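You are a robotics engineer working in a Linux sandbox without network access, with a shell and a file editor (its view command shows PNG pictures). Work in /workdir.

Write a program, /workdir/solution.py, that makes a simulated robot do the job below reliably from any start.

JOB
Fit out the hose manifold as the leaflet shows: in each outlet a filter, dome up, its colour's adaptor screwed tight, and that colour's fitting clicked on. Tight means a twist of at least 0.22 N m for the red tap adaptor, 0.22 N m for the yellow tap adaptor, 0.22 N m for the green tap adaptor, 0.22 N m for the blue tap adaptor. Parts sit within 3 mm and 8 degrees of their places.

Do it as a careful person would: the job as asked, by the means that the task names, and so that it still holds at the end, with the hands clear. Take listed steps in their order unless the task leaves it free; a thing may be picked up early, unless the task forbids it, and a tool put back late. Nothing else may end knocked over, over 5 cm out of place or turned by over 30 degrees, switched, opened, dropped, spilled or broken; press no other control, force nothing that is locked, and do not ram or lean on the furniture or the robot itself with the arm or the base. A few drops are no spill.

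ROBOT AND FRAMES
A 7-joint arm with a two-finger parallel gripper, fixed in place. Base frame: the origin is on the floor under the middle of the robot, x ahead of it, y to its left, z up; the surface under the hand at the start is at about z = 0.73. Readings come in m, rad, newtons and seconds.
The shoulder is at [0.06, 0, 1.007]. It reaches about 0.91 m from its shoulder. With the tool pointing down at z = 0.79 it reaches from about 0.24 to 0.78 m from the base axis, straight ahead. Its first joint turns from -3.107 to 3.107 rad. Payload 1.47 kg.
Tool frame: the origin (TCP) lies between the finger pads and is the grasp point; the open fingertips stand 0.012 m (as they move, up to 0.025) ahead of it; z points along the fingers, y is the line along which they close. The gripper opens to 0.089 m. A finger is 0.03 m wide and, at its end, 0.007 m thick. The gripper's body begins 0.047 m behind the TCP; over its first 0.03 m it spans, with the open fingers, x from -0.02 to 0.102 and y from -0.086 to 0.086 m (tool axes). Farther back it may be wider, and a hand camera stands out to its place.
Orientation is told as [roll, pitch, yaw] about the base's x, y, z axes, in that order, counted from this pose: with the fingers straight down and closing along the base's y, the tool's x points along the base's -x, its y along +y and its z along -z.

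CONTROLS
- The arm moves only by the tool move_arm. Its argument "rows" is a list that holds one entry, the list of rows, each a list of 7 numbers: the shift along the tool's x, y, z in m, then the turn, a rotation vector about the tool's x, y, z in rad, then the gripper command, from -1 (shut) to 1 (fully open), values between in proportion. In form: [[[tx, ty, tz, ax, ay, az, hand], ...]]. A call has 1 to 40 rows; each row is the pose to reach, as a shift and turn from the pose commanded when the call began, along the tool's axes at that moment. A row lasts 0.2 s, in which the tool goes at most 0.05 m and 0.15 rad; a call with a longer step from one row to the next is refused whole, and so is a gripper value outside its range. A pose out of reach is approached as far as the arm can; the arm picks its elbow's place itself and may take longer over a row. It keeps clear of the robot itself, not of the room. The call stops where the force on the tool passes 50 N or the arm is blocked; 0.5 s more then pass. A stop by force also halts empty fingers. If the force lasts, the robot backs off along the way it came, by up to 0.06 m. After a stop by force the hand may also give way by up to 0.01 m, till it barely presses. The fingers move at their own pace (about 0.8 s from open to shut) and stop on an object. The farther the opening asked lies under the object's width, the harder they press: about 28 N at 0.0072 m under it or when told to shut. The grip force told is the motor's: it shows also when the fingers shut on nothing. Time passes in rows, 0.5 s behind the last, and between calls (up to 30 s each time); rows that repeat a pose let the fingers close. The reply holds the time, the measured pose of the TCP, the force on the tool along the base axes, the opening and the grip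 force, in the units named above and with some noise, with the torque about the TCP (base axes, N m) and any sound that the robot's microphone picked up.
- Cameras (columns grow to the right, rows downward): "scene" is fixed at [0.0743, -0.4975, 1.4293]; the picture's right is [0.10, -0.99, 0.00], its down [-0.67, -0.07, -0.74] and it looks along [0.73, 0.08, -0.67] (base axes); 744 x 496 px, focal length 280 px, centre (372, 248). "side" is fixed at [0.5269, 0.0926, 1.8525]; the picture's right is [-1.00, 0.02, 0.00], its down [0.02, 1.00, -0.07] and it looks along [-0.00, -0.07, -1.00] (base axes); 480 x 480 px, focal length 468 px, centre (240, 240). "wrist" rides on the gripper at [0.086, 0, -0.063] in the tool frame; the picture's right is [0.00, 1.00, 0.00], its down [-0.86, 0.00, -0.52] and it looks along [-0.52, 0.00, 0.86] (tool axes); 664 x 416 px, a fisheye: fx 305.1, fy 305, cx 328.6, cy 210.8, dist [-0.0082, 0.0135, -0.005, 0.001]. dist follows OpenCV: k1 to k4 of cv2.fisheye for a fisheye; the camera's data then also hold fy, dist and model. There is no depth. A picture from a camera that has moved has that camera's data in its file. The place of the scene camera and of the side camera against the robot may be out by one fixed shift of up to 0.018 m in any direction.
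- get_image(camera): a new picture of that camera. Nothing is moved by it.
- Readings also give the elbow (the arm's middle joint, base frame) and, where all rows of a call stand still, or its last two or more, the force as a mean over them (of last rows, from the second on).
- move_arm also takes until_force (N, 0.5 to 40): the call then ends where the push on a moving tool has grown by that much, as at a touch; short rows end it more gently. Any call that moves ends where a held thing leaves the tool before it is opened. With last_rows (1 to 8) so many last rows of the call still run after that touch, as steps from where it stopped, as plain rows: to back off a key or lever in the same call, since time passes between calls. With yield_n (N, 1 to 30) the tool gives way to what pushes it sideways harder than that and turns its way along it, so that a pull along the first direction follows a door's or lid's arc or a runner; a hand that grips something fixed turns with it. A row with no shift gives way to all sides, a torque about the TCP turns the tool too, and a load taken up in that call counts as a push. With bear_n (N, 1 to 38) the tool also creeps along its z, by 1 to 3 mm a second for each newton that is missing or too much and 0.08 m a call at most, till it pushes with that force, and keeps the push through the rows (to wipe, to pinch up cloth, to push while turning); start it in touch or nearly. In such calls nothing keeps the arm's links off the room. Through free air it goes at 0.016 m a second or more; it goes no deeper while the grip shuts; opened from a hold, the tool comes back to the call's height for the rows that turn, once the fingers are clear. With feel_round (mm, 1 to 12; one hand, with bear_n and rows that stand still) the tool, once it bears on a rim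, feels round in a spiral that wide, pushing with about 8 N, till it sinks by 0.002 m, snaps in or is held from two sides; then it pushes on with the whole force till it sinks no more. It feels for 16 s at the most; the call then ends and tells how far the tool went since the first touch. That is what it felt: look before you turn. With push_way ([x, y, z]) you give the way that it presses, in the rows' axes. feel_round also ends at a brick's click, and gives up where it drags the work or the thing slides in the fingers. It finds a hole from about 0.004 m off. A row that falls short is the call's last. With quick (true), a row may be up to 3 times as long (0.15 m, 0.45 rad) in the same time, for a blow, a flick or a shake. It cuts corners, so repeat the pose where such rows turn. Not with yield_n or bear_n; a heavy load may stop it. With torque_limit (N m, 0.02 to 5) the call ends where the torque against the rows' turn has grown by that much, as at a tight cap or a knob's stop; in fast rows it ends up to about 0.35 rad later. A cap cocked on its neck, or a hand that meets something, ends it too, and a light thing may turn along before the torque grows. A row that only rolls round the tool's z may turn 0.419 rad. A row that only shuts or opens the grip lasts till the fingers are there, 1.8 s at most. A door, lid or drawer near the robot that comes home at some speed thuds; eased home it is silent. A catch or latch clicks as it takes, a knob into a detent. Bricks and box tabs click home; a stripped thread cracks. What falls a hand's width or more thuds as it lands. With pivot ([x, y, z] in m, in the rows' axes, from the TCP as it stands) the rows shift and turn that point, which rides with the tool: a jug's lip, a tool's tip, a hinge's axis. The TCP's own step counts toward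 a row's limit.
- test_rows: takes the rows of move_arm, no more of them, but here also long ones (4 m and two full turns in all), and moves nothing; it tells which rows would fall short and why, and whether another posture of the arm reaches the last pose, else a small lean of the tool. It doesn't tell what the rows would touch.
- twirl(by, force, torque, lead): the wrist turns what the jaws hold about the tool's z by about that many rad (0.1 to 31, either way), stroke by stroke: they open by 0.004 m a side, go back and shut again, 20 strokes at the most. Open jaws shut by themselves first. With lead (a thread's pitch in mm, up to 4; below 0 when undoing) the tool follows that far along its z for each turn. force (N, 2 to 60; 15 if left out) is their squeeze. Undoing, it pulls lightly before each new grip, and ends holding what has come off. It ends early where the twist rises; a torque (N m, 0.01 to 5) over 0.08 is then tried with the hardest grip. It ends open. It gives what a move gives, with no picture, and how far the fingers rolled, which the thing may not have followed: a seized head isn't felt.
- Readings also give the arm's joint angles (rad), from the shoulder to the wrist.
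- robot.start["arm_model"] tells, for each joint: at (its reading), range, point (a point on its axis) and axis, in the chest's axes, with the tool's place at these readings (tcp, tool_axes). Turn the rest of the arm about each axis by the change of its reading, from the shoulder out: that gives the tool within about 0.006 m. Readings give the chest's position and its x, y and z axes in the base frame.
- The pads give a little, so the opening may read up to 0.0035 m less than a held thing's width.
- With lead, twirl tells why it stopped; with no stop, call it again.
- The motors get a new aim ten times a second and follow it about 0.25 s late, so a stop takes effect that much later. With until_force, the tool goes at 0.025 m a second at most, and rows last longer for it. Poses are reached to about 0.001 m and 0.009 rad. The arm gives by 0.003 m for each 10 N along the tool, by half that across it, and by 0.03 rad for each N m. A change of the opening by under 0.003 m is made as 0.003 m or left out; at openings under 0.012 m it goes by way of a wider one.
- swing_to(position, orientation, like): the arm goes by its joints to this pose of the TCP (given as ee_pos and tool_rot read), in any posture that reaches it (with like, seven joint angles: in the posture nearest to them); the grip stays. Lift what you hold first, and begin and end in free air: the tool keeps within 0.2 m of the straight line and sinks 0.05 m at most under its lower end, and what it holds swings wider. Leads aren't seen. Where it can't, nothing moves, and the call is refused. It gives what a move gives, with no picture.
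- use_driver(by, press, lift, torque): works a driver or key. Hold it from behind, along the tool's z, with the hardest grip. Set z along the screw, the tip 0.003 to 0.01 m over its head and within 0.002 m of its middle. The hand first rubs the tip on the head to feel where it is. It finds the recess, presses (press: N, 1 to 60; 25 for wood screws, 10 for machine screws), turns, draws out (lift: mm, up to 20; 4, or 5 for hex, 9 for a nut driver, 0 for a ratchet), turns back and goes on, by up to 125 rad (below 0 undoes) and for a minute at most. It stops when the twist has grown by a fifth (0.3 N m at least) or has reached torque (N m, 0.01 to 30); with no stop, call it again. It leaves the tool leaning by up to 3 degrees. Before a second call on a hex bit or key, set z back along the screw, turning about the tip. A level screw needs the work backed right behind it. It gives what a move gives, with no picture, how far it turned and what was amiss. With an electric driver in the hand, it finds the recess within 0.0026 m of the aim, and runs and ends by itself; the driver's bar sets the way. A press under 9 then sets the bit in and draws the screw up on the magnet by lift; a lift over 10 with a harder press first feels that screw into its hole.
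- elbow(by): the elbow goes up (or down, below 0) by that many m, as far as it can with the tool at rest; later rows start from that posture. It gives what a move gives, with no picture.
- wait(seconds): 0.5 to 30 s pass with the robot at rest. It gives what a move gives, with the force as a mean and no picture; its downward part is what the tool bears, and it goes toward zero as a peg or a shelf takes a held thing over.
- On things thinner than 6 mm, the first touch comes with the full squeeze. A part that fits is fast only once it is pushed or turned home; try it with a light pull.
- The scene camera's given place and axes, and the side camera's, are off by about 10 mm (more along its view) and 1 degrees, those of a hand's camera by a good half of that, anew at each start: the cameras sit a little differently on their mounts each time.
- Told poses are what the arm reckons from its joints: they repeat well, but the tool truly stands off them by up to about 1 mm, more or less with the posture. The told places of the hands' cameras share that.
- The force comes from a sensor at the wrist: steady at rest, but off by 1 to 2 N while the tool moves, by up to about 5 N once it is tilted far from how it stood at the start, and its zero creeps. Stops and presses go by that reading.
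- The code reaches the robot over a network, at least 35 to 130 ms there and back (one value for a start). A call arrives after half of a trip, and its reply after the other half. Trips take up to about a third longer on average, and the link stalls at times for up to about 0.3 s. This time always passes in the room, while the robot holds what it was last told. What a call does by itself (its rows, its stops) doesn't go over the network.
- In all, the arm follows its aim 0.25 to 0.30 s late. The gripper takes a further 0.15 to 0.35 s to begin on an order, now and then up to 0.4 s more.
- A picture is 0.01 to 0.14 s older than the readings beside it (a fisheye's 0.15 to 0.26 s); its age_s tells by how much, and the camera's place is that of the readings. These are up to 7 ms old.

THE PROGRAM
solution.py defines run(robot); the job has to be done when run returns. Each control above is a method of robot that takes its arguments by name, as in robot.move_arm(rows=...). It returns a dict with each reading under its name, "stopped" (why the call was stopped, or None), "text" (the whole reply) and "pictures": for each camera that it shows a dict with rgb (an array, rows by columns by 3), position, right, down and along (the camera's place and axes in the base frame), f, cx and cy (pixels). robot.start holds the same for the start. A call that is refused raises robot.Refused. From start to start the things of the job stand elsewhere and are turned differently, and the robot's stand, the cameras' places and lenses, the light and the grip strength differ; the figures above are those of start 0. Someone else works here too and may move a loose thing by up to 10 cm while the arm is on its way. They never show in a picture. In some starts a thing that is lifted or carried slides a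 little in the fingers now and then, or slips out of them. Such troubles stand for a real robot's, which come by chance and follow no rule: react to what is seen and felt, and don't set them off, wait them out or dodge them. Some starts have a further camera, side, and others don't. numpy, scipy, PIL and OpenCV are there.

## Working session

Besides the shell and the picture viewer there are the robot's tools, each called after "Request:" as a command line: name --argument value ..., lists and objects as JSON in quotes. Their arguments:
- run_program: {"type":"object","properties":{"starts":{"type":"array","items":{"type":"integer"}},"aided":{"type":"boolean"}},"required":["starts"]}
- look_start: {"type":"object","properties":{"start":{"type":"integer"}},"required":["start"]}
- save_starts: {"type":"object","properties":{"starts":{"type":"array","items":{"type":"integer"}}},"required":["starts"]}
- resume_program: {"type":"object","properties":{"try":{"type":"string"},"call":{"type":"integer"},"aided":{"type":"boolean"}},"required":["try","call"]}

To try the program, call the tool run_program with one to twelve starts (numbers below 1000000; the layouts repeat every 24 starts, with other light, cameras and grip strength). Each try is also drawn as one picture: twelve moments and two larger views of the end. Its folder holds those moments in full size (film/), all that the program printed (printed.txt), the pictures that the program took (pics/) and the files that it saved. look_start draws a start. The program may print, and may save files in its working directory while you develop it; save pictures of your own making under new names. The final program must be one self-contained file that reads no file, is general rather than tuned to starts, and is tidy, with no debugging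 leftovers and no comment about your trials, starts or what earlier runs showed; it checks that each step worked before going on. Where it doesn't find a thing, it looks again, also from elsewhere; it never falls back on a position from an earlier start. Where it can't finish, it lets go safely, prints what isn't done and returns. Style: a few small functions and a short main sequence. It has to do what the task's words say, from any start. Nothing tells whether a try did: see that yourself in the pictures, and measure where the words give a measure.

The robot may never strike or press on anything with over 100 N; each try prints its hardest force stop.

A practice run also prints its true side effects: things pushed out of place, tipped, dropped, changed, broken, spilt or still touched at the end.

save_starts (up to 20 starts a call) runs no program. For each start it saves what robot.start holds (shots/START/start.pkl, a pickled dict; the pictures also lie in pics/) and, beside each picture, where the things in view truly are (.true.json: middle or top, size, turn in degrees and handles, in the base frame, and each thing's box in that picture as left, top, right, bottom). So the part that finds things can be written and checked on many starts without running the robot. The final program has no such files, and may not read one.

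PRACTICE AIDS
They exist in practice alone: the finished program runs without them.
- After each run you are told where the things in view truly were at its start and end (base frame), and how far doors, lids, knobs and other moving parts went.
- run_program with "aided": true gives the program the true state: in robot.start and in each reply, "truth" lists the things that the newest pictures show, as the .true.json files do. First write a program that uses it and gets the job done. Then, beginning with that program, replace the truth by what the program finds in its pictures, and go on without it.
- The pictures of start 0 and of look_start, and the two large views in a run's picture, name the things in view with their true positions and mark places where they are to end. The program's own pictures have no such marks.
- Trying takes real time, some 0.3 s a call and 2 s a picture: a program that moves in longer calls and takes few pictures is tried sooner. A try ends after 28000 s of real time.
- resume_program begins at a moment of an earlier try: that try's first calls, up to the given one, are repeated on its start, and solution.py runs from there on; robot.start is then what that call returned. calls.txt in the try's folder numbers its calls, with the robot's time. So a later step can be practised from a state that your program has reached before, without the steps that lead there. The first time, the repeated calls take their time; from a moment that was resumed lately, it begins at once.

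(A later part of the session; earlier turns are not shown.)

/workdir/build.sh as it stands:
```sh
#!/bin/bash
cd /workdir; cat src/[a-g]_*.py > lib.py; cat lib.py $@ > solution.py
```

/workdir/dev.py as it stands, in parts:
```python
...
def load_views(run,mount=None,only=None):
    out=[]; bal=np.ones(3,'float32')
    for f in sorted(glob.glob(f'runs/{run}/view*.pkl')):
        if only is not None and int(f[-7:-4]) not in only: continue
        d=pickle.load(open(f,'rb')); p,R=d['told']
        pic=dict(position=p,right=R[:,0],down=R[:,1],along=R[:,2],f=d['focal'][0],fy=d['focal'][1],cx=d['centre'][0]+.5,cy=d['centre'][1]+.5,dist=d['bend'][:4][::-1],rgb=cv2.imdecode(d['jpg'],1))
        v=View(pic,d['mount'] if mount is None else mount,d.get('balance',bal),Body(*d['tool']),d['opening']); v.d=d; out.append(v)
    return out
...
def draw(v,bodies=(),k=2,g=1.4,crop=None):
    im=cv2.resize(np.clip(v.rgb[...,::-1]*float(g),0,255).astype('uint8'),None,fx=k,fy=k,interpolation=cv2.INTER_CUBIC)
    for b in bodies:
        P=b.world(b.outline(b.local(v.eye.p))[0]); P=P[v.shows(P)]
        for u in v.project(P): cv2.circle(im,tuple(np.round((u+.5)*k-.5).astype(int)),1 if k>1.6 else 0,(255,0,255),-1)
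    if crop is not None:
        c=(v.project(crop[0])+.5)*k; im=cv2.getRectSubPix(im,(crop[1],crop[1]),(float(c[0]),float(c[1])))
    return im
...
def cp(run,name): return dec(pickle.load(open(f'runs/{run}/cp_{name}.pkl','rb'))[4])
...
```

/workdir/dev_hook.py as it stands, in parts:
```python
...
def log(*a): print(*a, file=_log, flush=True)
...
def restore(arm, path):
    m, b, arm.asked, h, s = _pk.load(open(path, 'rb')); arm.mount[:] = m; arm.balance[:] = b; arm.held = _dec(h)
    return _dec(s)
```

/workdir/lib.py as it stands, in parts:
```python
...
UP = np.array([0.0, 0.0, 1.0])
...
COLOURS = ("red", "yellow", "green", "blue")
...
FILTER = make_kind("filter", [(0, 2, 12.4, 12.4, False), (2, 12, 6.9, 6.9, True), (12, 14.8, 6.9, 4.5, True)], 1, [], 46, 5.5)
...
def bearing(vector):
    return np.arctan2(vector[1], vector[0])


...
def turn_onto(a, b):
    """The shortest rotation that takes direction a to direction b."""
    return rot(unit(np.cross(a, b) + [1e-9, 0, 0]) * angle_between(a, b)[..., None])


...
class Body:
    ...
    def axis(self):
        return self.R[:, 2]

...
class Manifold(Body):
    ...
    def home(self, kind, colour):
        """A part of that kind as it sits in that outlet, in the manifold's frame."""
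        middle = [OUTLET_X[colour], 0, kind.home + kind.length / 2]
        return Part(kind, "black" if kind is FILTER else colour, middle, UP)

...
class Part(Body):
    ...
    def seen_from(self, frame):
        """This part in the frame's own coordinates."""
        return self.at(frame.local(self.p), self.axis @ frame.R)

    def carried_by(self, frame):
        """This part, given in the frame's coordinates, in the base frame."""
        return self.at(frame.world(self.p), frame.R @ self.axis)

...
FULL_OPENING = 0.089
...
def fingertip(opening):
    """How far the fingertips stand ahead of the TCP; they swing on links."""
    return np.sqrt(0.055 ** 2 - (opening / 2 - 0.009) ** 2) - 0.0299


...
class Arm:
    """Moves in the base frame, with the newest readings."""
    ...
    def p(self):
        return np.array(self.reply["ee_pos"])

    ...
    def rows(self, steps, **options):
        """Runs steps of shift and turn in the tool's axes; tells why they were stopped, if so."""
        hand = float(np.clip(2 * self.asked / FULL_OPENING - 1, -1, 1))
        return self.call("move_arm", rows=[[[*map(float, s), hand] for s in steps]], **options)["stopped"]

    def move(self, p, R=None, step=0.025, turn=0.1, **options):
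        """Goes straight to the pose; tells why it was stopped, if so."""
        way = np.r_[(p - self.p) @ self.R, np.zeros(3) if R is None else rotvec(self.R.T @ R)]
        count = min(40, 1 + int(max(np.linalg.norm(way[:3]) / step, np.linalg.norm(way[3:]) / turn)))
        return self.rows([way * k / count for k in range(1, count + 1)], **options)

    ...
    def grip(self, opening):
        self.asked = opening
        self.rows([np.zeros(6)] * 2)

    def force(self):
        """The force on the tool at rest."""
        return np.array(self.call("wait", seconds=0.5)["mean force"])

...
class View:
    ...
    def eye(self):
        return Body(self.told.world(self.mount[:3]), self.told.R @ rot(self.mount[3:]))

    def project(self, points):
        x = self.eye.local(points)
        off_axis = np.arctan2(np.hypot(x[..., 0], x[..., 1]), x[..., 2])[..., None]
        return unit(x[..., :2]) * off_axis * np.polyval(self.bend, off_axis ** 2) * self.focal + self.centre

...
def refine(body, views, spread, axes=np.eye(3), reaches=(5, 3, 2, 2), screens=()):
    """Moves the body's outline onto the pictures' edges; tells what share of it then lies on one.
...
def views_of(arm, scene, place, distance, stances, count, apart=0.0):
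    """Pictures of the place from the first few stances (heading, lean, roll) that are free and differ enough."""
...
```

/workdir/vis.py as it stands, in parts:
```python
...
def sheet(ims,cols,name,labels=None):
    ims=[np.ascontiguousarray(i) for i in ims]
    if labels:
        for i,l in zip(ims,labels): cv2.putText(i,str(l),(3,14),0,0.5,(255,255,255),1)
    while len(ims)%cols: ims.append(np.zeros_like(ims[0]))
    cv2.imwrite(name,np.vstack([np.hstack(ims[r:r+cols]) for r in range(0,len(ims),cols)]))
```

Request:
resume_program --try "012_start0" --call 226

```text
start 0: the program ran to its end; ended at 571 s after 168 calls; force stops 0; side effects: mf adaptor red is still touched; picture: runs/013_start0/film.png
truly, at the start (base frame, m): hose manifold middle [0.583, 0.274, 0.771], turned 96.0 degrees; filter washer middle [0.748, 0.1, 0.749], turned 78.0 degrees; filter washer middle [0.714, -0.26, 0.749], turned 167.0 degrees; filter washer middle [0.472, 0.029, 0.749], turned -48.0 degrees; filter washer middle [0.475, -0.149, 0.749], turned -144.0 degrees; red tap adaptor middle [0.536, -0.259, 0.76], turned -165.0 degrees; red hose coupler middle [0.713, -0.051, 0.758], turned -164.0 degrees; yellow tap adaptor middle [0.639, -0.008, 0.76], turned 117.0 degrees; yellow drip reducer middle [0.683, -0.421, 0.758], turned -157.0 degrees; green tap adaptor middle [0.707, -0.211, 0.76], turned 174.0 degrees; green end stop middle [0.682, 0.351, 0.758], turned 119.0 degrees; blue tap adaptor middle [0.748, -0.106, 0.76], turned 119.0 degrees; blue hose coupler middle [0.743, -0.371, 0.758], turned -144.0 degrees; hose manifold board middle [0.619, -0.034, 0.736], turned -89.0 degrees
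truly, at the end (base frame, m): hose manifold middle [0.581, 0.216, 0.771], turned 96.0 degrees; filter washer middle [0.576, 0.253, 0.801], turned 44.0 degrees; filter washer middle [0.569, 0.323, 0.801], turned -110.0 degrees; filter washer middle [0.593, 0.114, 0.795], turned -49.0 degrees; filter washer middle [0.584, 0.184, 0.801], turned -115.0 degrees; red tap adaptor middle [0.597, 0.11, 0.839], turned -74.0 degrees; red hose coupler middle [0.713, -0.052, 0.758], turned -164.0 degrees; yellow tap adaptor middle [0.639, -0.008, 0.76], turned 117.0 degrees; yellow drip reducer middle [0.683, -0.421, 0.758], turned -157.0 degrees; green tap adaptor middle [0.707, -0.211, 0.76], turned 174.0 degrees; green end stop middle [0.683, 0.351, 0.758], turned 119.0 degrees; blue tap adaptor middle [0.748, -0.106, 0.76], turned 119.0 degrees; blue hose coupler middle [0.744, -0.371, 0.758], turned -144.0 degrees; hose manifold board middle [0.619, -0.034, 0.736], turned -89.0 degrees; hose manifold leaflet middle [0.907, -0.046, 0.863], turned -89.0 degrees
```

```bash
cd /workdir && grep -E "MAP|target|held" runs/013_start0/log.txt | cut -c1-260
```

```text
held red adaptor [0.     0.     0.0144] [ 0. -0. -1.] | 2.45 [-0.2413  0.4734  0.1951] 0.00 | 2.32 [-3.1629  0.2778  3.1417] 0.04 0
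target [0.5974 0.1137 0.8285] home [0.5972 0.1132 0.8139] [[ 0.9916  0.1292 -0.    ]
MAP 0 0 [-0.2 -0.1 12.7] [-1.  -0.3  3.6] 15.9:0.0 14.8:0.1 14.1:0.0 13.1:1.3 12.7:3.6
MAP 1 0 [ 0.2 -0.2 12.4] [-1.  -0.1  3.5] 15.9:-0.1 15.1:-0.0 14.3:0.6 13.8:1.7 13.3:2.4 12.4:3.5
MAP -1 0 [-1.6 -0.6  5.7] [-2.2 -1.6  1.4] 15.6:0.0 14.6:0.1 13.7:0.2 12.3:0.1 11.3:0.1 10.2:0.2 9.2:0.1 8.0:0.6 7.5:0.5 6.5:1.1 5.7:1.4
MAP 0 1 [0.  1.8 9.4] [-1.2 -0.3  4.6] 16.5:0.1 15.2:0.2 14.2:0.0 13.0:-0.0 12.1:0.0 10.8:0.0 10.3:0.4 9.8:1.5 9.4:2.4 9.4:4.5
MAP 0 -1 [ 0.1 -0.5  9.2] [-1.3 -0.   4.4] 16.4:-0.1 15.3:0.1 14.2:0.1 13.3:-0.1 12.4:0.0 11.2:0.0 10.2:0.1 9.7:1.5 9.4:2.4 9.2:4.5
MAP 2 0 [1.7 0.7 9.8] [-0.6 -0.2  3.1] 16.3:0.0 15.2:0.0 14.1:0.1 13.0:0.0 12.0:-0.0 11.0:0.1 10.6:1.8 9.8:3.1
MAP -2 0 [-2.8 -0.4  5.7] [-1.5 -2.7  1.5] 15.8:0.0 14.8:0.1 13.8:0.1 12.7:-0.0 11.7:0.0 10.7:0.0 9.5:-0.0 8.7:-0.1 7.8:-0.1 5.7:-0.9 5.7:-0.3 5.7:1.5
MAP 0 2 [-0.2  1.6 10.6] [-0.6 -0.4  3.6] 16.7:-0.1 15.4:-0.1 14.5:-0.1 13.3:-0.1 12.5:-0.1 11.8:0.9 11.3:1.9 11.1:2.4 10.6:3.6
MAP 0 -2 [ 0.2 -1.8 10.4] [-0.8  0.1  3.4] 15.9:0.0 15.0:0.1 14.2:0.2 12.8:0.1 12.0:0.4 11.5:1.7 11.0:2.3 10.4:3.4
MAP 3.5 0 [ 2.7  0.3 11.3] [-0.6 -0.2  3.7] 16.0:0.0 15.1:-0.2 14.0:-0.1 12.9:-0.1 12.4:0.3 12.0:1.5 11.6:2.1 11.3:3.7
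MAP -3.5 0 [-4.   0.   5.8] [-4.2 -0.8  4.4] 16.2:0.0 15.2:0.1 14.1:0.1 13.0:0.2 12.0:0.1 10.9:0.2 10.0:0.2 9.0:0.2 7.8:0.3 7.8:1.7 5.8:0.6 5.9:1.4 5.8:4.4
MAP 0 3.5 [-0.1  3.4 11.6] [-0.7 -0.2  3.4] 16.7:0.0 15.5:-0.1 14.3:0.0 13.3:-0.0 12.8:0.5 12.3:1.6 11.6:3.4
MAP 0 -3.5 [ 0.6 -4.3 11.6] [-0.9 -0.   3.5] 16.6:-0.1 15.6:-0.2 14.6:-0.1 13.4:-0.2 12.2:0.1 12.0:1.6 11.6:3.5
```

```bash
cd /workdir && cat > t9.py <<'EOF'
from dev import *
ims=[];labs=[]
for run,idx,name in (('012_start0',(25,26),'red'),('012_start0',(31,32),'yellow'),('012_start0',(37,38),'green'),('012_start0',(43,44),'blue')):
    sc=cp(run,'4'); m=sc.manifold
    for v in load_views(run,only=idx):
        h=m.home(FILTER,name).carried_by(m)
        ims.append(draw(v,[],k=5,g=1.5,crop=(h.p,400))); labs.append(name)
sheet(ims,4,'v/a.png',labs)
EOF
python t9.py; cat vis.py
```

```text
import cv2,numpy as np,pickle
def load(run,tag): return pickle.load(open(f'runs/{run}/{tag}.pkl','rb'))
def bgr(pic,g=1.4): return np.clip(pic['rgb'][...,::-1]*g,0,255).astype('uint8')
def sheet(ims,cols,name,labels=None):
    ims=[np.ascontiguousarray(i) for i in ims]
    if labels:
        for i,l in zip(ims,labels): cv2.putText(i,str(l),(3,14),0,0.5,(255,255,255),1)
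    while len(ims)%cols: ims.append(np.zeros_like(ims[0]))
    cv2.imwrite(name,np.vstack([np.hstack(ims[r:r+cols]) for r in range(0,len(ims),cols)]))
```

View /workdir/v/a.png

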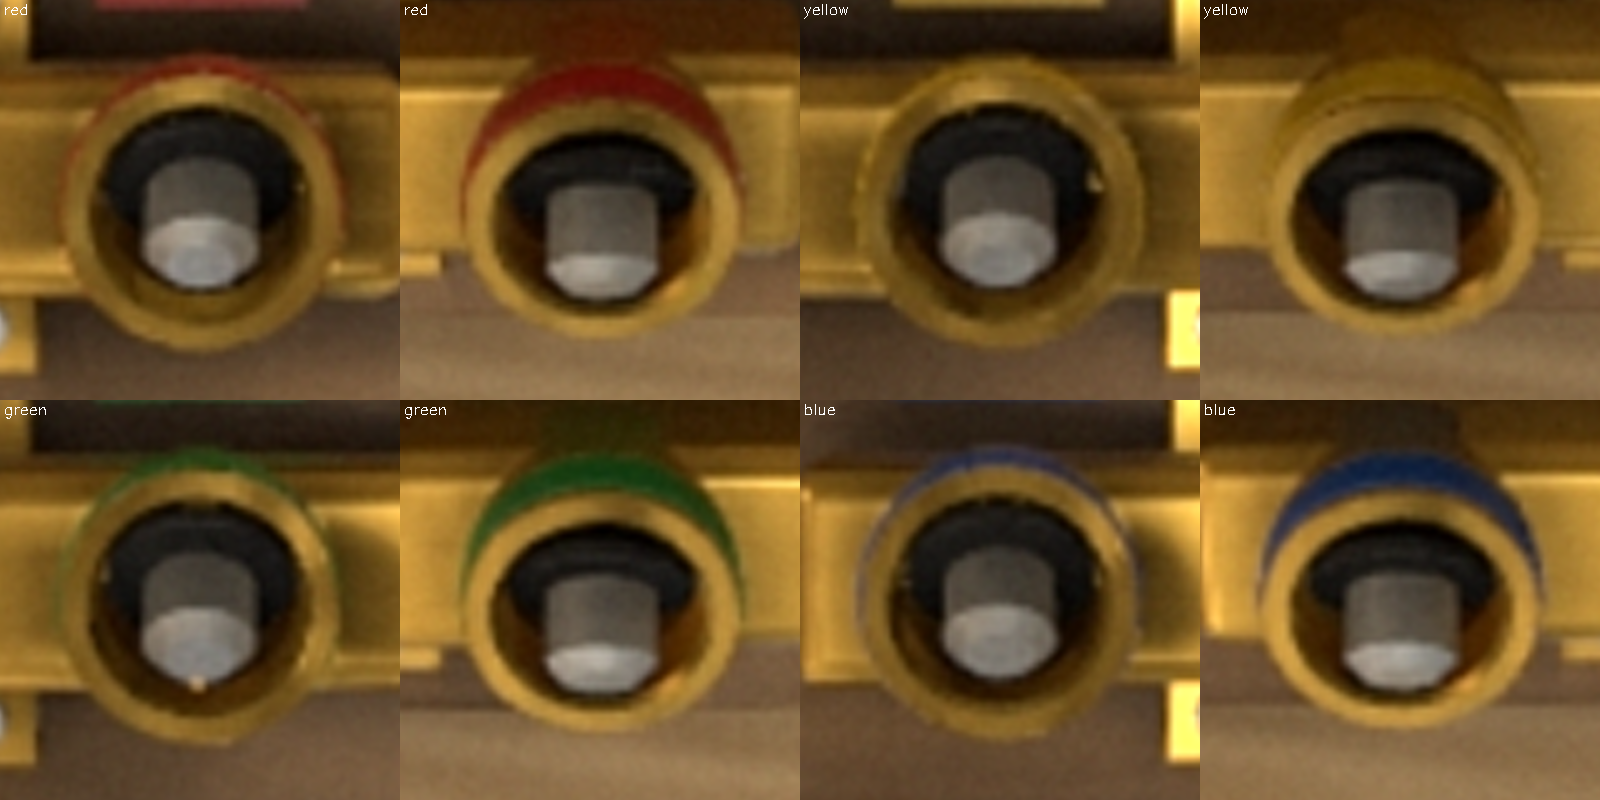

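```bash
cd /workdir && cat > t9.py <<'EOF'
from dev import *
ims=[];labs=[]
for run,idx,name in (('012_start0',(25,26),'red'),('012_start0',(31,32),'yellow')):
    sc=cp(run,'4'); m=sc.manifold; m.fitted=[]
    for v in load_views(run,only=idx):
      for dz in (0,0.006):
        h=m.home(FILTER,name).carried_by(m); c=h.p.copy(); h.p[2]+=dz
        ims.append(draw(v,[h,m],k=5,g=1.5,crop=(c,400))); labs.append(name+str(dz))
sheet(ims,4,'v/a.png',labs)
EOF
python t9.py; grep -h "truly" -r runs/008_start0/*.txt | head -3 | cut -c1-100; ls runs/008_start0 runs/009_start0 | head -40; cat exp4.py | head -40
```

```text
runs/008_start0:
calls.txt
cp_filters.pkl
cp_red.pkl
cp_setup.pkl
film
film.png
log.txt
pics
printed.txt
solution.py
view000.pkl
view001.pkl
view002.pkl
view003.pkl
view004.pkl
view005.pkl
view006.pkl
view007.pkl
view008.pkl
view009.pkl
view010.pkl
view011.pkl
view012.pkl
view013.pkl
view014.pkl
view015.pkl
view016.pkl
view017.pkl
view018.pkl
view019.pkl
view020.pkl
view021.pkl
view022.pkl
view023.pkl
view024.pkl
view025.pkl
view026.pkl
view027.pkl
view028.pkl

def run(robot):
    arm=Arm(robot); _pk.dump({k:v for k,v in robot.start.items() if k!='pictures'},open('start.pkl','wb'))
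    scene=set_up(arm); checkpoint('setup',arm,scene); rec=[]
    for part in sorted(scene.parts,key=lambda p:p.p[1]):
        if part not in scene.parts: continue
        n=_count[0]
        try: seen=inspect(arm,scene,part)
        except Trouble as t: print(t); continue
        rec.append((n,_count[0],_enc(part),_enc(seen)))
    _pk.dump(rec,open('rec.pkl','wb')); checkpoint('seen',arm,scene); print(len(scene.parts))
```

View /workdir/v/a.png

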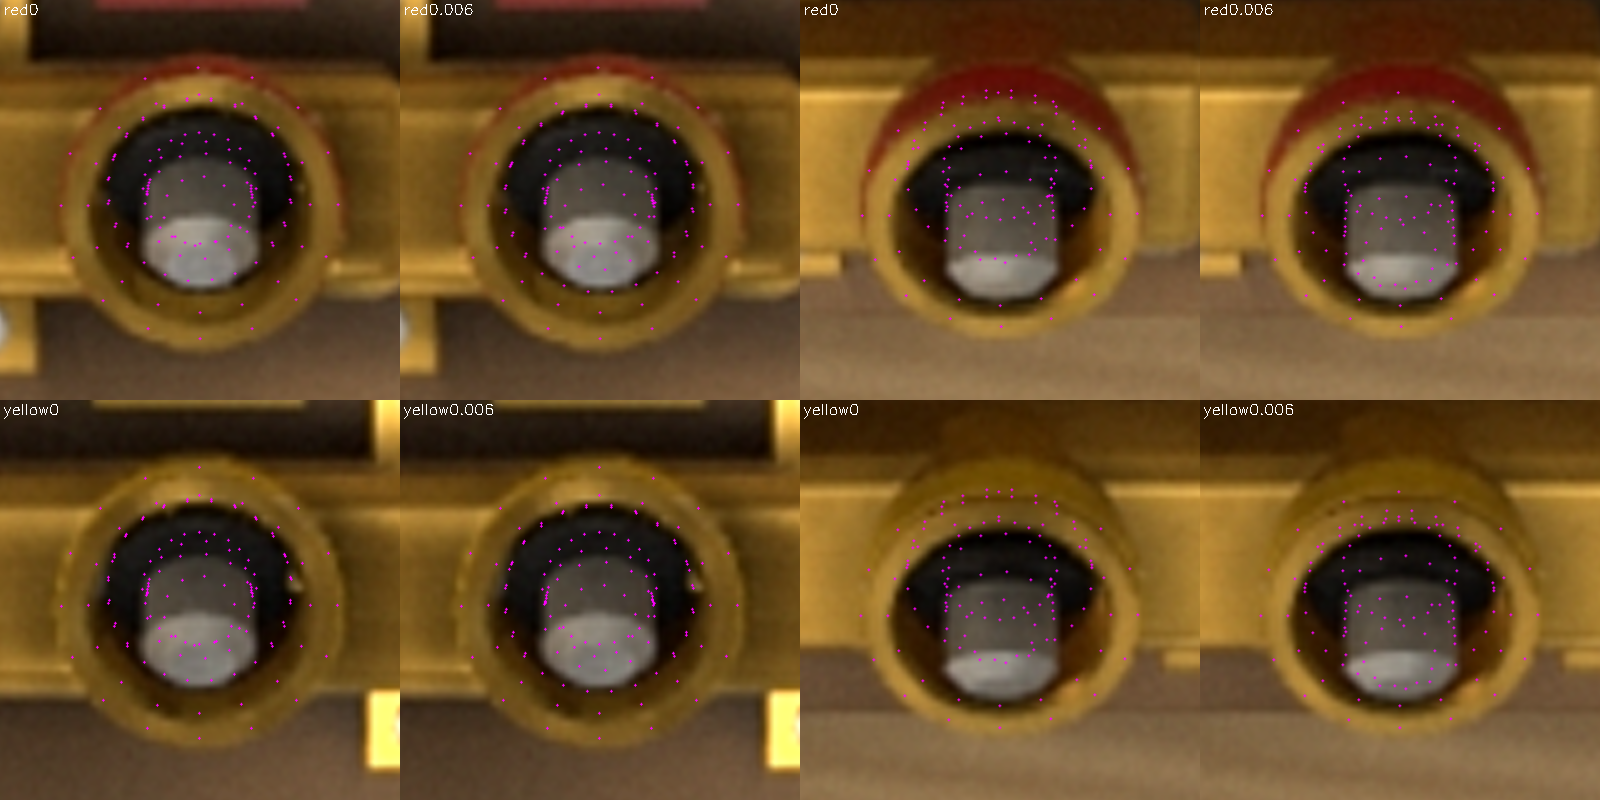

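```bash
cd /workdir && cat > exp7.py <<'EOF'

def run(robot):
    arm=Arm(robot); scene=restore(arm,'/workdir/runs/012_start0/cp_4.pkl')
    m=scene.manifold; m.fitted=[]
    R=turn_onto(arm.R[:,2],-UP)@arm.R
    arm.grip(0.008)
    home=m.home(FILTER,'red').carried_by(m)
    p=home.foot+UP*(FILTER.length+fingertip(arm.opening)); log('target',p,'home',home.p,arm.opening)
    arm.move(p+0.012*UP,R,step=0.01); arm.move(p+0.009*UP,R,step=0.005)
    f0=arm.force(); out=[]
    for h in range(14):
        arm.rows([[0,0,0.001,0,0,0]]*3)
        f=np.array(arm.reply['mean force'])-f0
        log('MAP',((arm.p-p)*1000).round(1),f.round(1),arm.heard)
        if np.linalg.norm(f)>10: break
    arm.move(arm.p+0.06*UP); arm.grip(FULL_OPENING)
    stances = [(bearing(-scene.manifold.R[:, 1]) + turn, lean, 0) for lean in (0.35, 0.0) for turn in (0, np.pi, 0.8, -0.8)]
    stances.sort(key=lambda stance: np.cos(stance[0] - bearing(home.p)) < -0.6)
    views = views_of(arm, scene, home.p, 0.19, stances, 2, 0.3)
EOF
./build.sh dev_hook.py exp7.py
```

```text
(no output)
```

Request:
resume_program --try "012_start0" --call 92

```text
start 0: the program ran to its end; ended at 193 s after 25 calls; force stops 0; side effects: none; picture: runs/014_start0/film.png
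truly, at the start (base frame, m): hose manifold middle [0.583, 0.274, 0.771], turned 96.0 degrees; filter washer middle [0.748, 0.1, 0.749], turned 78.0 degrees; filter washer middle [0.714, -0.26, 0.749], turned 167.0 degrees; filter washer middle [0.472, 0.029, 0.749], turned -48.0 degrees; filter washer middle [0.475, -0.149, 0.749], turned -144.0 degrees; red tap adaptor middle [0.536, -0.259, 0.76], turned -165.0 degrees; red hose coupler middle [0.713, -0.051, 0.758], turned -164.0 degrees; yellow tap adaptor middle [0.639, -0.008, 0.76], turned 117.0 degrees; yellow drip reducer middle [0.683, -0.421, 0.758], turned -157.0 degrees; green tap adaptor middle [0.707, -0.211, 0.76], turned 174.0 degrees; green end stop middle [0.682, 0.351, 0.758], turned 119.0 degrees; blue tap adaptor middle [0.748, -0.106, 0.76], turned 119.0 degrees; blue hose coupler middle [0.743, -0.371, 0.758], turned -144.0 degrees; hose manifold board middle [0.619, -0.034, 0.736], turned -89.0 degrees
truly, at the end (base frame, m): hose manifold middle [0.584, 0.216, 0.771], turned 97.0 degrees; filter washer middle [0.748, 0.1, 0.749], turned 78.0 degrees; filter washer middle [0.714, -0.26, 0.749], turned 167.0 degrees; filter washer middle [0.596, 0.114, 0.801], turned -53.0 degrees; filter washer middle [0.475, -0.149, 0.749], turned -144.0 degrees; red tap adaptor middle [0.536, -0.259, 0.76], turned -165.0 degrees; red hose coupler middle [0.713, -0.051, 0.758], turned -164.0 degrees; yellow tap adaptor middle [0.639, -0.008, 0.76], turned 117.0 degrees; yellow drip reducer middle [0.683, -0.421, 0.758], turned -157.0 degrees; green tap adaptor middle [0.707, -0.211, 0.76], turned 174.0 degrees; green end stop middle [0.682, 0.351, 0.758], turned 119.0 degrees; blue tap adaptor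 middle [0.748, -0.106, 0.76], turned 119.0 degrees; blue hose coupler middle [0.744, -0.371, 0.758], turned -144.0 degrees; hose manifold board middle [0.619, -0.034, 0.736], turned -89.0 degrees; hose manifold leaflet middle [0.907, -0.046, 0.863], turned -89.0 degrees
```

```bash
cd /workdir && grep -E "MAP|target|held" runs/014_start0/log.txt | cut -c1-260
```

```text
target [0.5985 0.1138 0.8276] home [0.5985 0.1138 0.7953] 0.0088
MAP [-0.2 -0.1  8.7] [-0.   0.1 -0.1] 
MAP [-0.3  0.1  7.5] [-0.   0.2 -0.1] 
MAP [-0.3 -0.   6.8] [0.  0.1 0. ] 
MAP [-0.2  0.1  5.6] [0.2 0.1 0. ] 
MAP [-0.3 -0.2  4.7] [ 0.1 -0.   0.5] 
MAP [-0.3 -0.1  4.3] [-0.2  0.   1.6] 
MAP [-0.4  0.2  3.9] [-1.1 -0.   3.5] 
MAP [-0.4  0.2  3.7] [-1.3 -0.1  4. ] 
MAP [-0.4  0.3  3.4] [-2.  -0.2  5.5] 
MAP [-0.2  0.4  3. ] [-3.  -0.5  7.2] 
MAP [-0.1  0.3  2.9] [-3.1 -0.5  7.6] 
MAP [-0.1  0.3  2.7] [-3.9 -0.8  9.1] 
MAP [-0.1  0.3  2.4] [-4.7 -1.  10.8] 
```

```bash
cd /workdir && cat > t9.py <<'EOF'
from dev import *
ims=[];labs=[]
sc=cp('012_start0','4'); m=sc.manifold; m.fitted=[]
for run,idx,name in (('012_start0',(25,26),'yellow'),('012_start0',(31,32),'green'),('014_start0',(0,1),'red'),('012_start0',(24,30),'green')):
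    for v in load_views(run,only=idx):
        h=m.home(FILTER,name).carried_by(m); c=h.p.copy()
        ims.append(draw(v,[],k=5,g=1.9,crop=(c,400))); labs.append(run+name)
sheet(ims,4,'v/a.png',labs)
EOF
python t9.py; cat exp5.py | head -60
```

```text
def present(arm, scene, colour):
    m=scene.manifold; home=m.home(arm.held.kind,colour).carried_by(m)
    h=bearing(-m.R[:,1]); h=h if np.cos(h-bearing(m.p))>-0.6 else h+np.pi
    R=tool_axes(h); lift=m.top(OUTLET_X[colour])-arm.held.kind.home+0.025
    travel(arm,scene,arm.model.solve(home.p+lift*UP-R@arm.held.p,R)[0][0])
    v=arm.look(); sight_held(arm,v); old=m.p; log('track',track_manifold(scene,[v]),scene.manifold.p-old)
    m=scene.manifold; home=m.home(arm.held.kind,colour).carried_by(m)
    return home.p-R@arm.held.p,R
def run(robot):
    arm=Arm(robot); scene=set_up(arm); checkpoint('setup',arm,scene)
    target,way=plan_slide(scene); log('slide',scene.manifold.p,rotvec(scene.manifold.R),target.p,rotvec(target.R),[str(p) for p in way])
    if np.linalg.norm(target.world([0.1,0,0])-scene.manifold.world([0.1,0,0]))>0.004 and not way: slide_manifold(arm,scene,target)
    log(scene.manifold.p,rotvec(scene.manifold.R))
    for c in COLOURS:
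        for k in range(3):
            try: fetch(arm,scene,FILTER,'black',0); break
            except Trouble as t: print(t)
        p,R=present(arm,scene,c); log('home',p)
        arm.move(p+0.017*UP,R,step=0.01); creep(arm,p+0.006*UP,3,R); log(arm.force())
        arm.look(); let_go(arm,0.034); scene.manifold.fitted.append(scene.manifold.home(FILTER,c)); arm.look()
    checkpoint('filters',arm,scene)
    for k in range(3):
        try: fetch(arm,scene,ADAPTOR,'red',0); break
        except Trouble as t: print(t)
    p,R=present(arm,scene,'red'); log('home',p); checkpoint('red',arm,scene)
```

View /workdir/v/a.png

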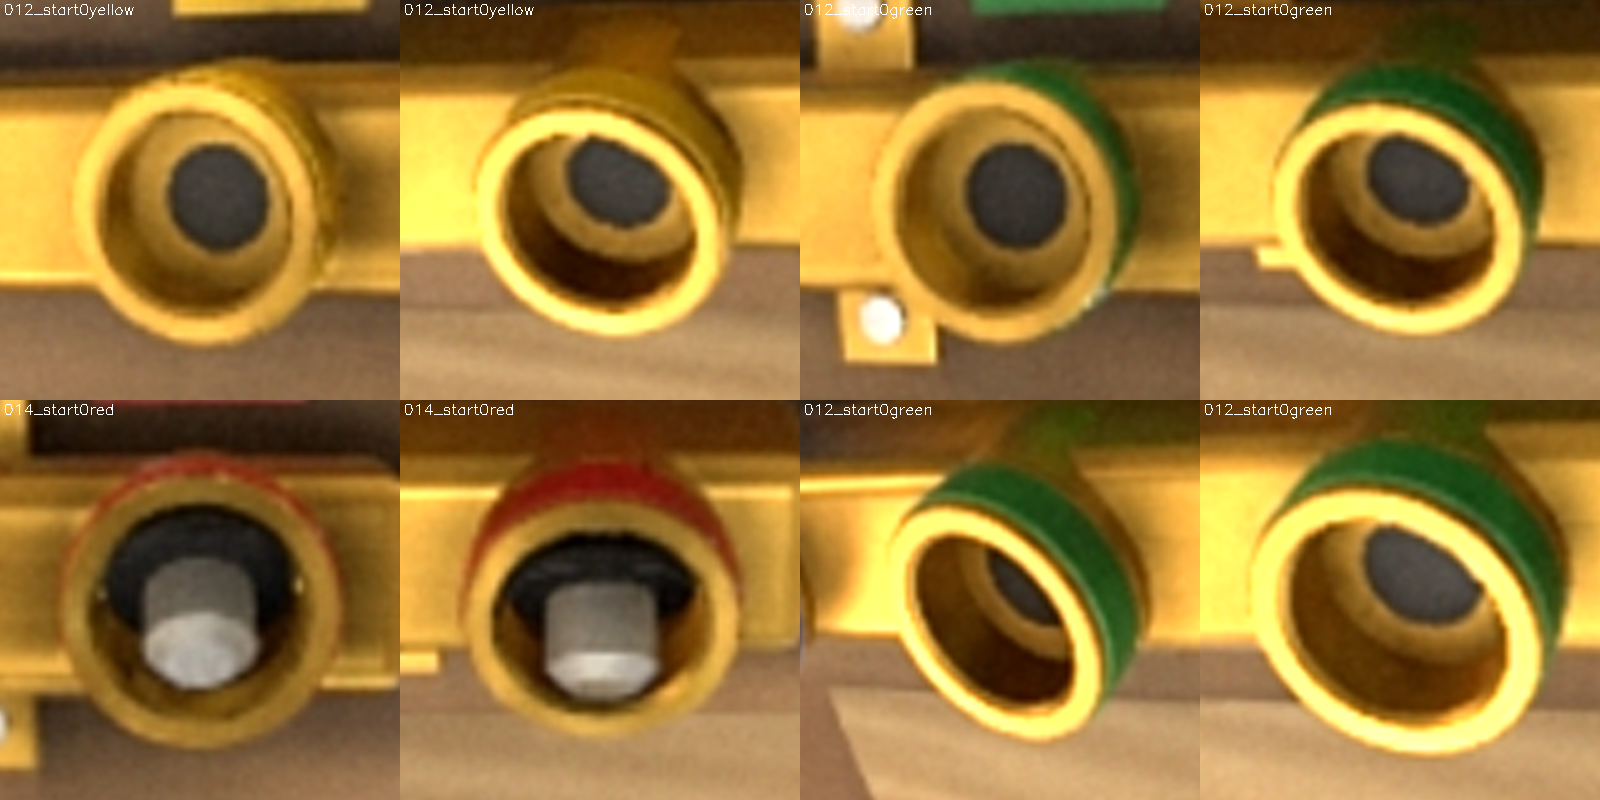

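```bash
cd /workdir && cat > t9.py <<'EOF'
from dev import *
import re
def height(m,name,views):
    out=[]
    for dz in (0,0.003,0.006,0.009):
        h=m.home(FILTER,name); s=h.carried_by(m); s.p[2]+=dz
        sh=refine(s,views,[0.001,0.001,0.002]+[0.03]*3,reaches=(3,2,2),screens=[m])
        s=s.seen_from(m); out.append((round(sh,2),((s.p-h.p)*1000).round(1),s.axis[:2].round(2)))
    return max(out,key=lambda o:o[0]),[o[0] for o in out]
for run in ('012_start0','012_start1','012_start3','012_start5'):
    seats=[int(l.split()[-1]) for l in open(f'runs/{run}/log.txt') if l.startswith('seat filter')]
    for k,i in enumerate(seats):
        try: m=cp(run,str(k+1)).manifold
        except: m=cp(run,sorted(glob.glob(f'runs/{run}/cp_?.pkl'))[-1][-5]).manifold
        m.fitted=[]
        vs=load_views(run,only=(i,i+1)); 
        refine(m,vs,[0.003, 0.003, 0.0005, 0.002, 0.002, 0.02])
        name=COLOURS[np.argmin([np.linalg.norm(vs[0].project(m.home(FILTER,c).carried_by(m).p)-vs[0].centre) for c in COLOURS])]
        print(run,i,name,*height(m,name,vs))
m=cp('008_start0','filters').manifold; m.fitted=[]
vs=load_views('008_start0')
print(len(vs))
for c in COLOURS: print('008',c,*height(m,c,[v for v in vs[-8:] if np.linalg.norm(v.eye.p-m.home(FILTER,c).carried_by(m).p)<0.22]))
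EOF
python t9.py; grep -n -A3 "until_force" runs/008_start0/log.txt | cut -c1-200 | sed -n 8,30p
```

```text
012_start0 25 red (np.float64(0.57), array([ 0. , -1.2,  2.2]), array([0., 0.])) [np.float64(0.52), np.float64(0.57), np.float64(0.49), np.float64(0.52)]
012_start0 31 yellow (np.float64(0.53), array([ 0. , -0.8, -0.2]), array([0., 0.])) [np.float64(0.53), np.float64(0.53), np.float64(0.49), np.float64(0.44)]
012_start0 37 green (np.float64(0.55), array([-0.1, -1.2,  8.4]), array([0.  , 0.01])) [np.float64(0.46), np.float64(0.51), np.float64(0.51), np.float64(0.55)]
012_start0 43 blue (np.float64(0.51), array([-0.1, -1.1,  2.3]), array([0., 0.])) [np.float64(0.48), np.float64(0.51), np.float64(0.48), np.float64(0.39)]
012_start1 24 red (np.float64(0.53), array([ 0.1, -0.9, -0.4]), array([0., 0.])) [np.float64(0.53), np.float64(0.5), np.float64(0.41), np.float64(0.38)]
012_start1 30 yellow (np.float64(0.52), array([-0.2, -1.1,  2.3]), array([ 0., -0.])) [np.float64(0.5), np.float64(0.52), np.float64(0.48), np.float64(0.42)]
012_start1 36 green (np.float64(0.51), array([-0.3, -1.1,  2.5]), array([ 0., -0.])) [np.float64(0.47), np.float64(0.51), np.float64(0.46), np.float64(0.41)]
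012_start1 46 blue (np.float64(0.47), array([ 0. , -1. ,  2.3]), array([ 0., -0.])) [np.float64(0.46), np.float64(0.47), np.float64(0.46), np.float64(0.38)]
012_start3 29 red (np.float64(0.79), array([-0.7, -0.6, -0.1]), array([ 0., -0.])) [np.float64(0.79), np.float64(0.77), np.float64(0.5), np.float64(0.54)]
012_start3 35 yellow (np.float64(0.73), array([-0.4, -0.8, -0.5]), array([-0., -0.])) [np.float64(0.73), np.float64(0.72), np.float64(0.39), np.float64(0.45)]
012_start3 41 green (np.float64(0.47), array([-0.2, -0.9,  2.5]), array([0., 0.])) [np.float64(0.38), np.float64(0.47), np.float64(0.39), np.float64(0.33)]
012_start5 23 yellow (np.float64(0.02), array([0.2, 0.1, 3. ]), array([ 0., -0.])) [np.float64(0.01), np.float64(0.02), np.float64(0.02), np.float64(0.01)]
53
008 red (np.float64(0.7), array([ 0.1, -0.6,  1.4]), array([ 0., -0.])) [np.float64(0.67), np.float64(0.7), np.float64(0.41), np.float64(0.39)]
008 yellow (np.float64(0.73), array([-0.3,  0.2,  0.2]), array([-0., -0.])) [np.float64(0.73), np.float64(0.71), np.float64(0.4), np.float64(0.36)]
39-84 move_arm 5  t 143.6 [0.4721 0.028  0.8323] w 0.0125 F [-0.1  0.  -0.4] g 8.1  
40-85 swing_to   t 145.1 [0.5966 0.117  0.8559] w 0.0125 F [-0.3  0.2 -0.4] g 8.0  
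--
45:89 move_arm 8 {'until_force': 3} t 150.1 [0.597  0.1163 0.8252] w 0.0125 F [ 0.1 -0.2  0.5] g 8.0  
46-[ 0.28 -0.29  0.13]
47-93 move_arm 2  t 154.4 [0.597  0.1163 0.8252] w 0.0341 F [ 0.2 -0.1 -0.1] g 0.0  
48-94 move_arm 4  t 155.8 [0.5967 0.1163 0.8853] w 0.0341 F [ 0.  -0.2 -0.2] g 0.1  
--
55:109 move_arm 8 {'until_force': 8} t 178.5 [ 0.4755 -0.1494  0.772 ] w 0.0343 F [-0.1  0.1 -0.2] g 0.1  
56-110 move_arm 2  t 180.7 [ 0.4755 -0.1493  0.7721] w 0.0125 F [-0.1  0.  -0.3] g 7.2  
57-111 move_arm 5  t 182.3 [ 0.4753 -0.1493  0.832 ] w 0.0125 F [-0.1  0.  -0.4] g 7.4  
58-112 swing_to   t 184.1 [0.5875 0.1858 0.8556] w 0.0125 F [ 0.3  0.  -0.2] g 7.1  
--
63:116 move_arm 8 {'until_force': 3} t 189.3 [0.5884 0.1853 0.8252] w 0.0125 F [-0.3 -0.2  0.3] g 7.4 stopped in row 8: the force on the tool changed by as much as was asked; the commanded pose now li
64-[-0.28 -0.26  0.12]
65-120 move_arm 2  t 193.2 [0.5885 0.1853 0.8251] w 0.0341 F [ 0.   0.  -0.2] g 0.1  
66-121 move_arm 5  t 194.9 [0.5883 0.1854 0.8856] w 0.0341 F [-0.4  0.  -0.2] g 0.0  
--
73:136 move_arm 8 {'until_force': 8} t 215.7 [0.7487 0.0992 0.7727] w 0.0335 F [0.1 0.1 0.4] g 0.1  
74-137 move_arm 2  t 217.3 [0.7488 0.0989 0.7718] w 0.0125 F [-0.1  0.  -0.2] g 7.6  
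75-138 move_arm 5  t 219.0 [0.7485 0.0995 0.8317] w 0.0125 F [ 0.2  0.  -0.2] g 7.5  
76-139 swing_to   t 221.0 [0.5785 0.2545 0.8553] w 0.0125 F [-0.2 -0.1 -0.2] g 8.3  
--Traceback (most recent call last):
  File "/workdir/t9.py", line 23, in <module>
    for c in COLOURS: print('008',c,*height(m,c,[v for v in vs[-8:] if np.linalg.norm(v.eye.p-m.home(FILTER,c).carried_by(m).p)<0.22]))
                                     ~~~~~~^^^^^^^^^^^^^^^^^^^^^^^^^^^^^^^^^^^^^^^^^^^^^^^^^^^^^^^^^^^^^^^^^^^^^^^^^^^^^^^^^^^^^^^^^^^
  File "/workdir/t9.py", line 7, in height
    sh=refine(s,views,[0.001,0.001,0.002]+[0.03]*3,reaches=(3,2,2),screens=[m])
  File "/workdir/lib.py", line 579, in refine
    J, offsets, strengths = joined([edge_terms(body, view, reach, screens) for view in views])
    ^^^^^^^^^^^^^^^^^^^^^
ValueError: not enough values to unpack (expected 3, got 0)
```

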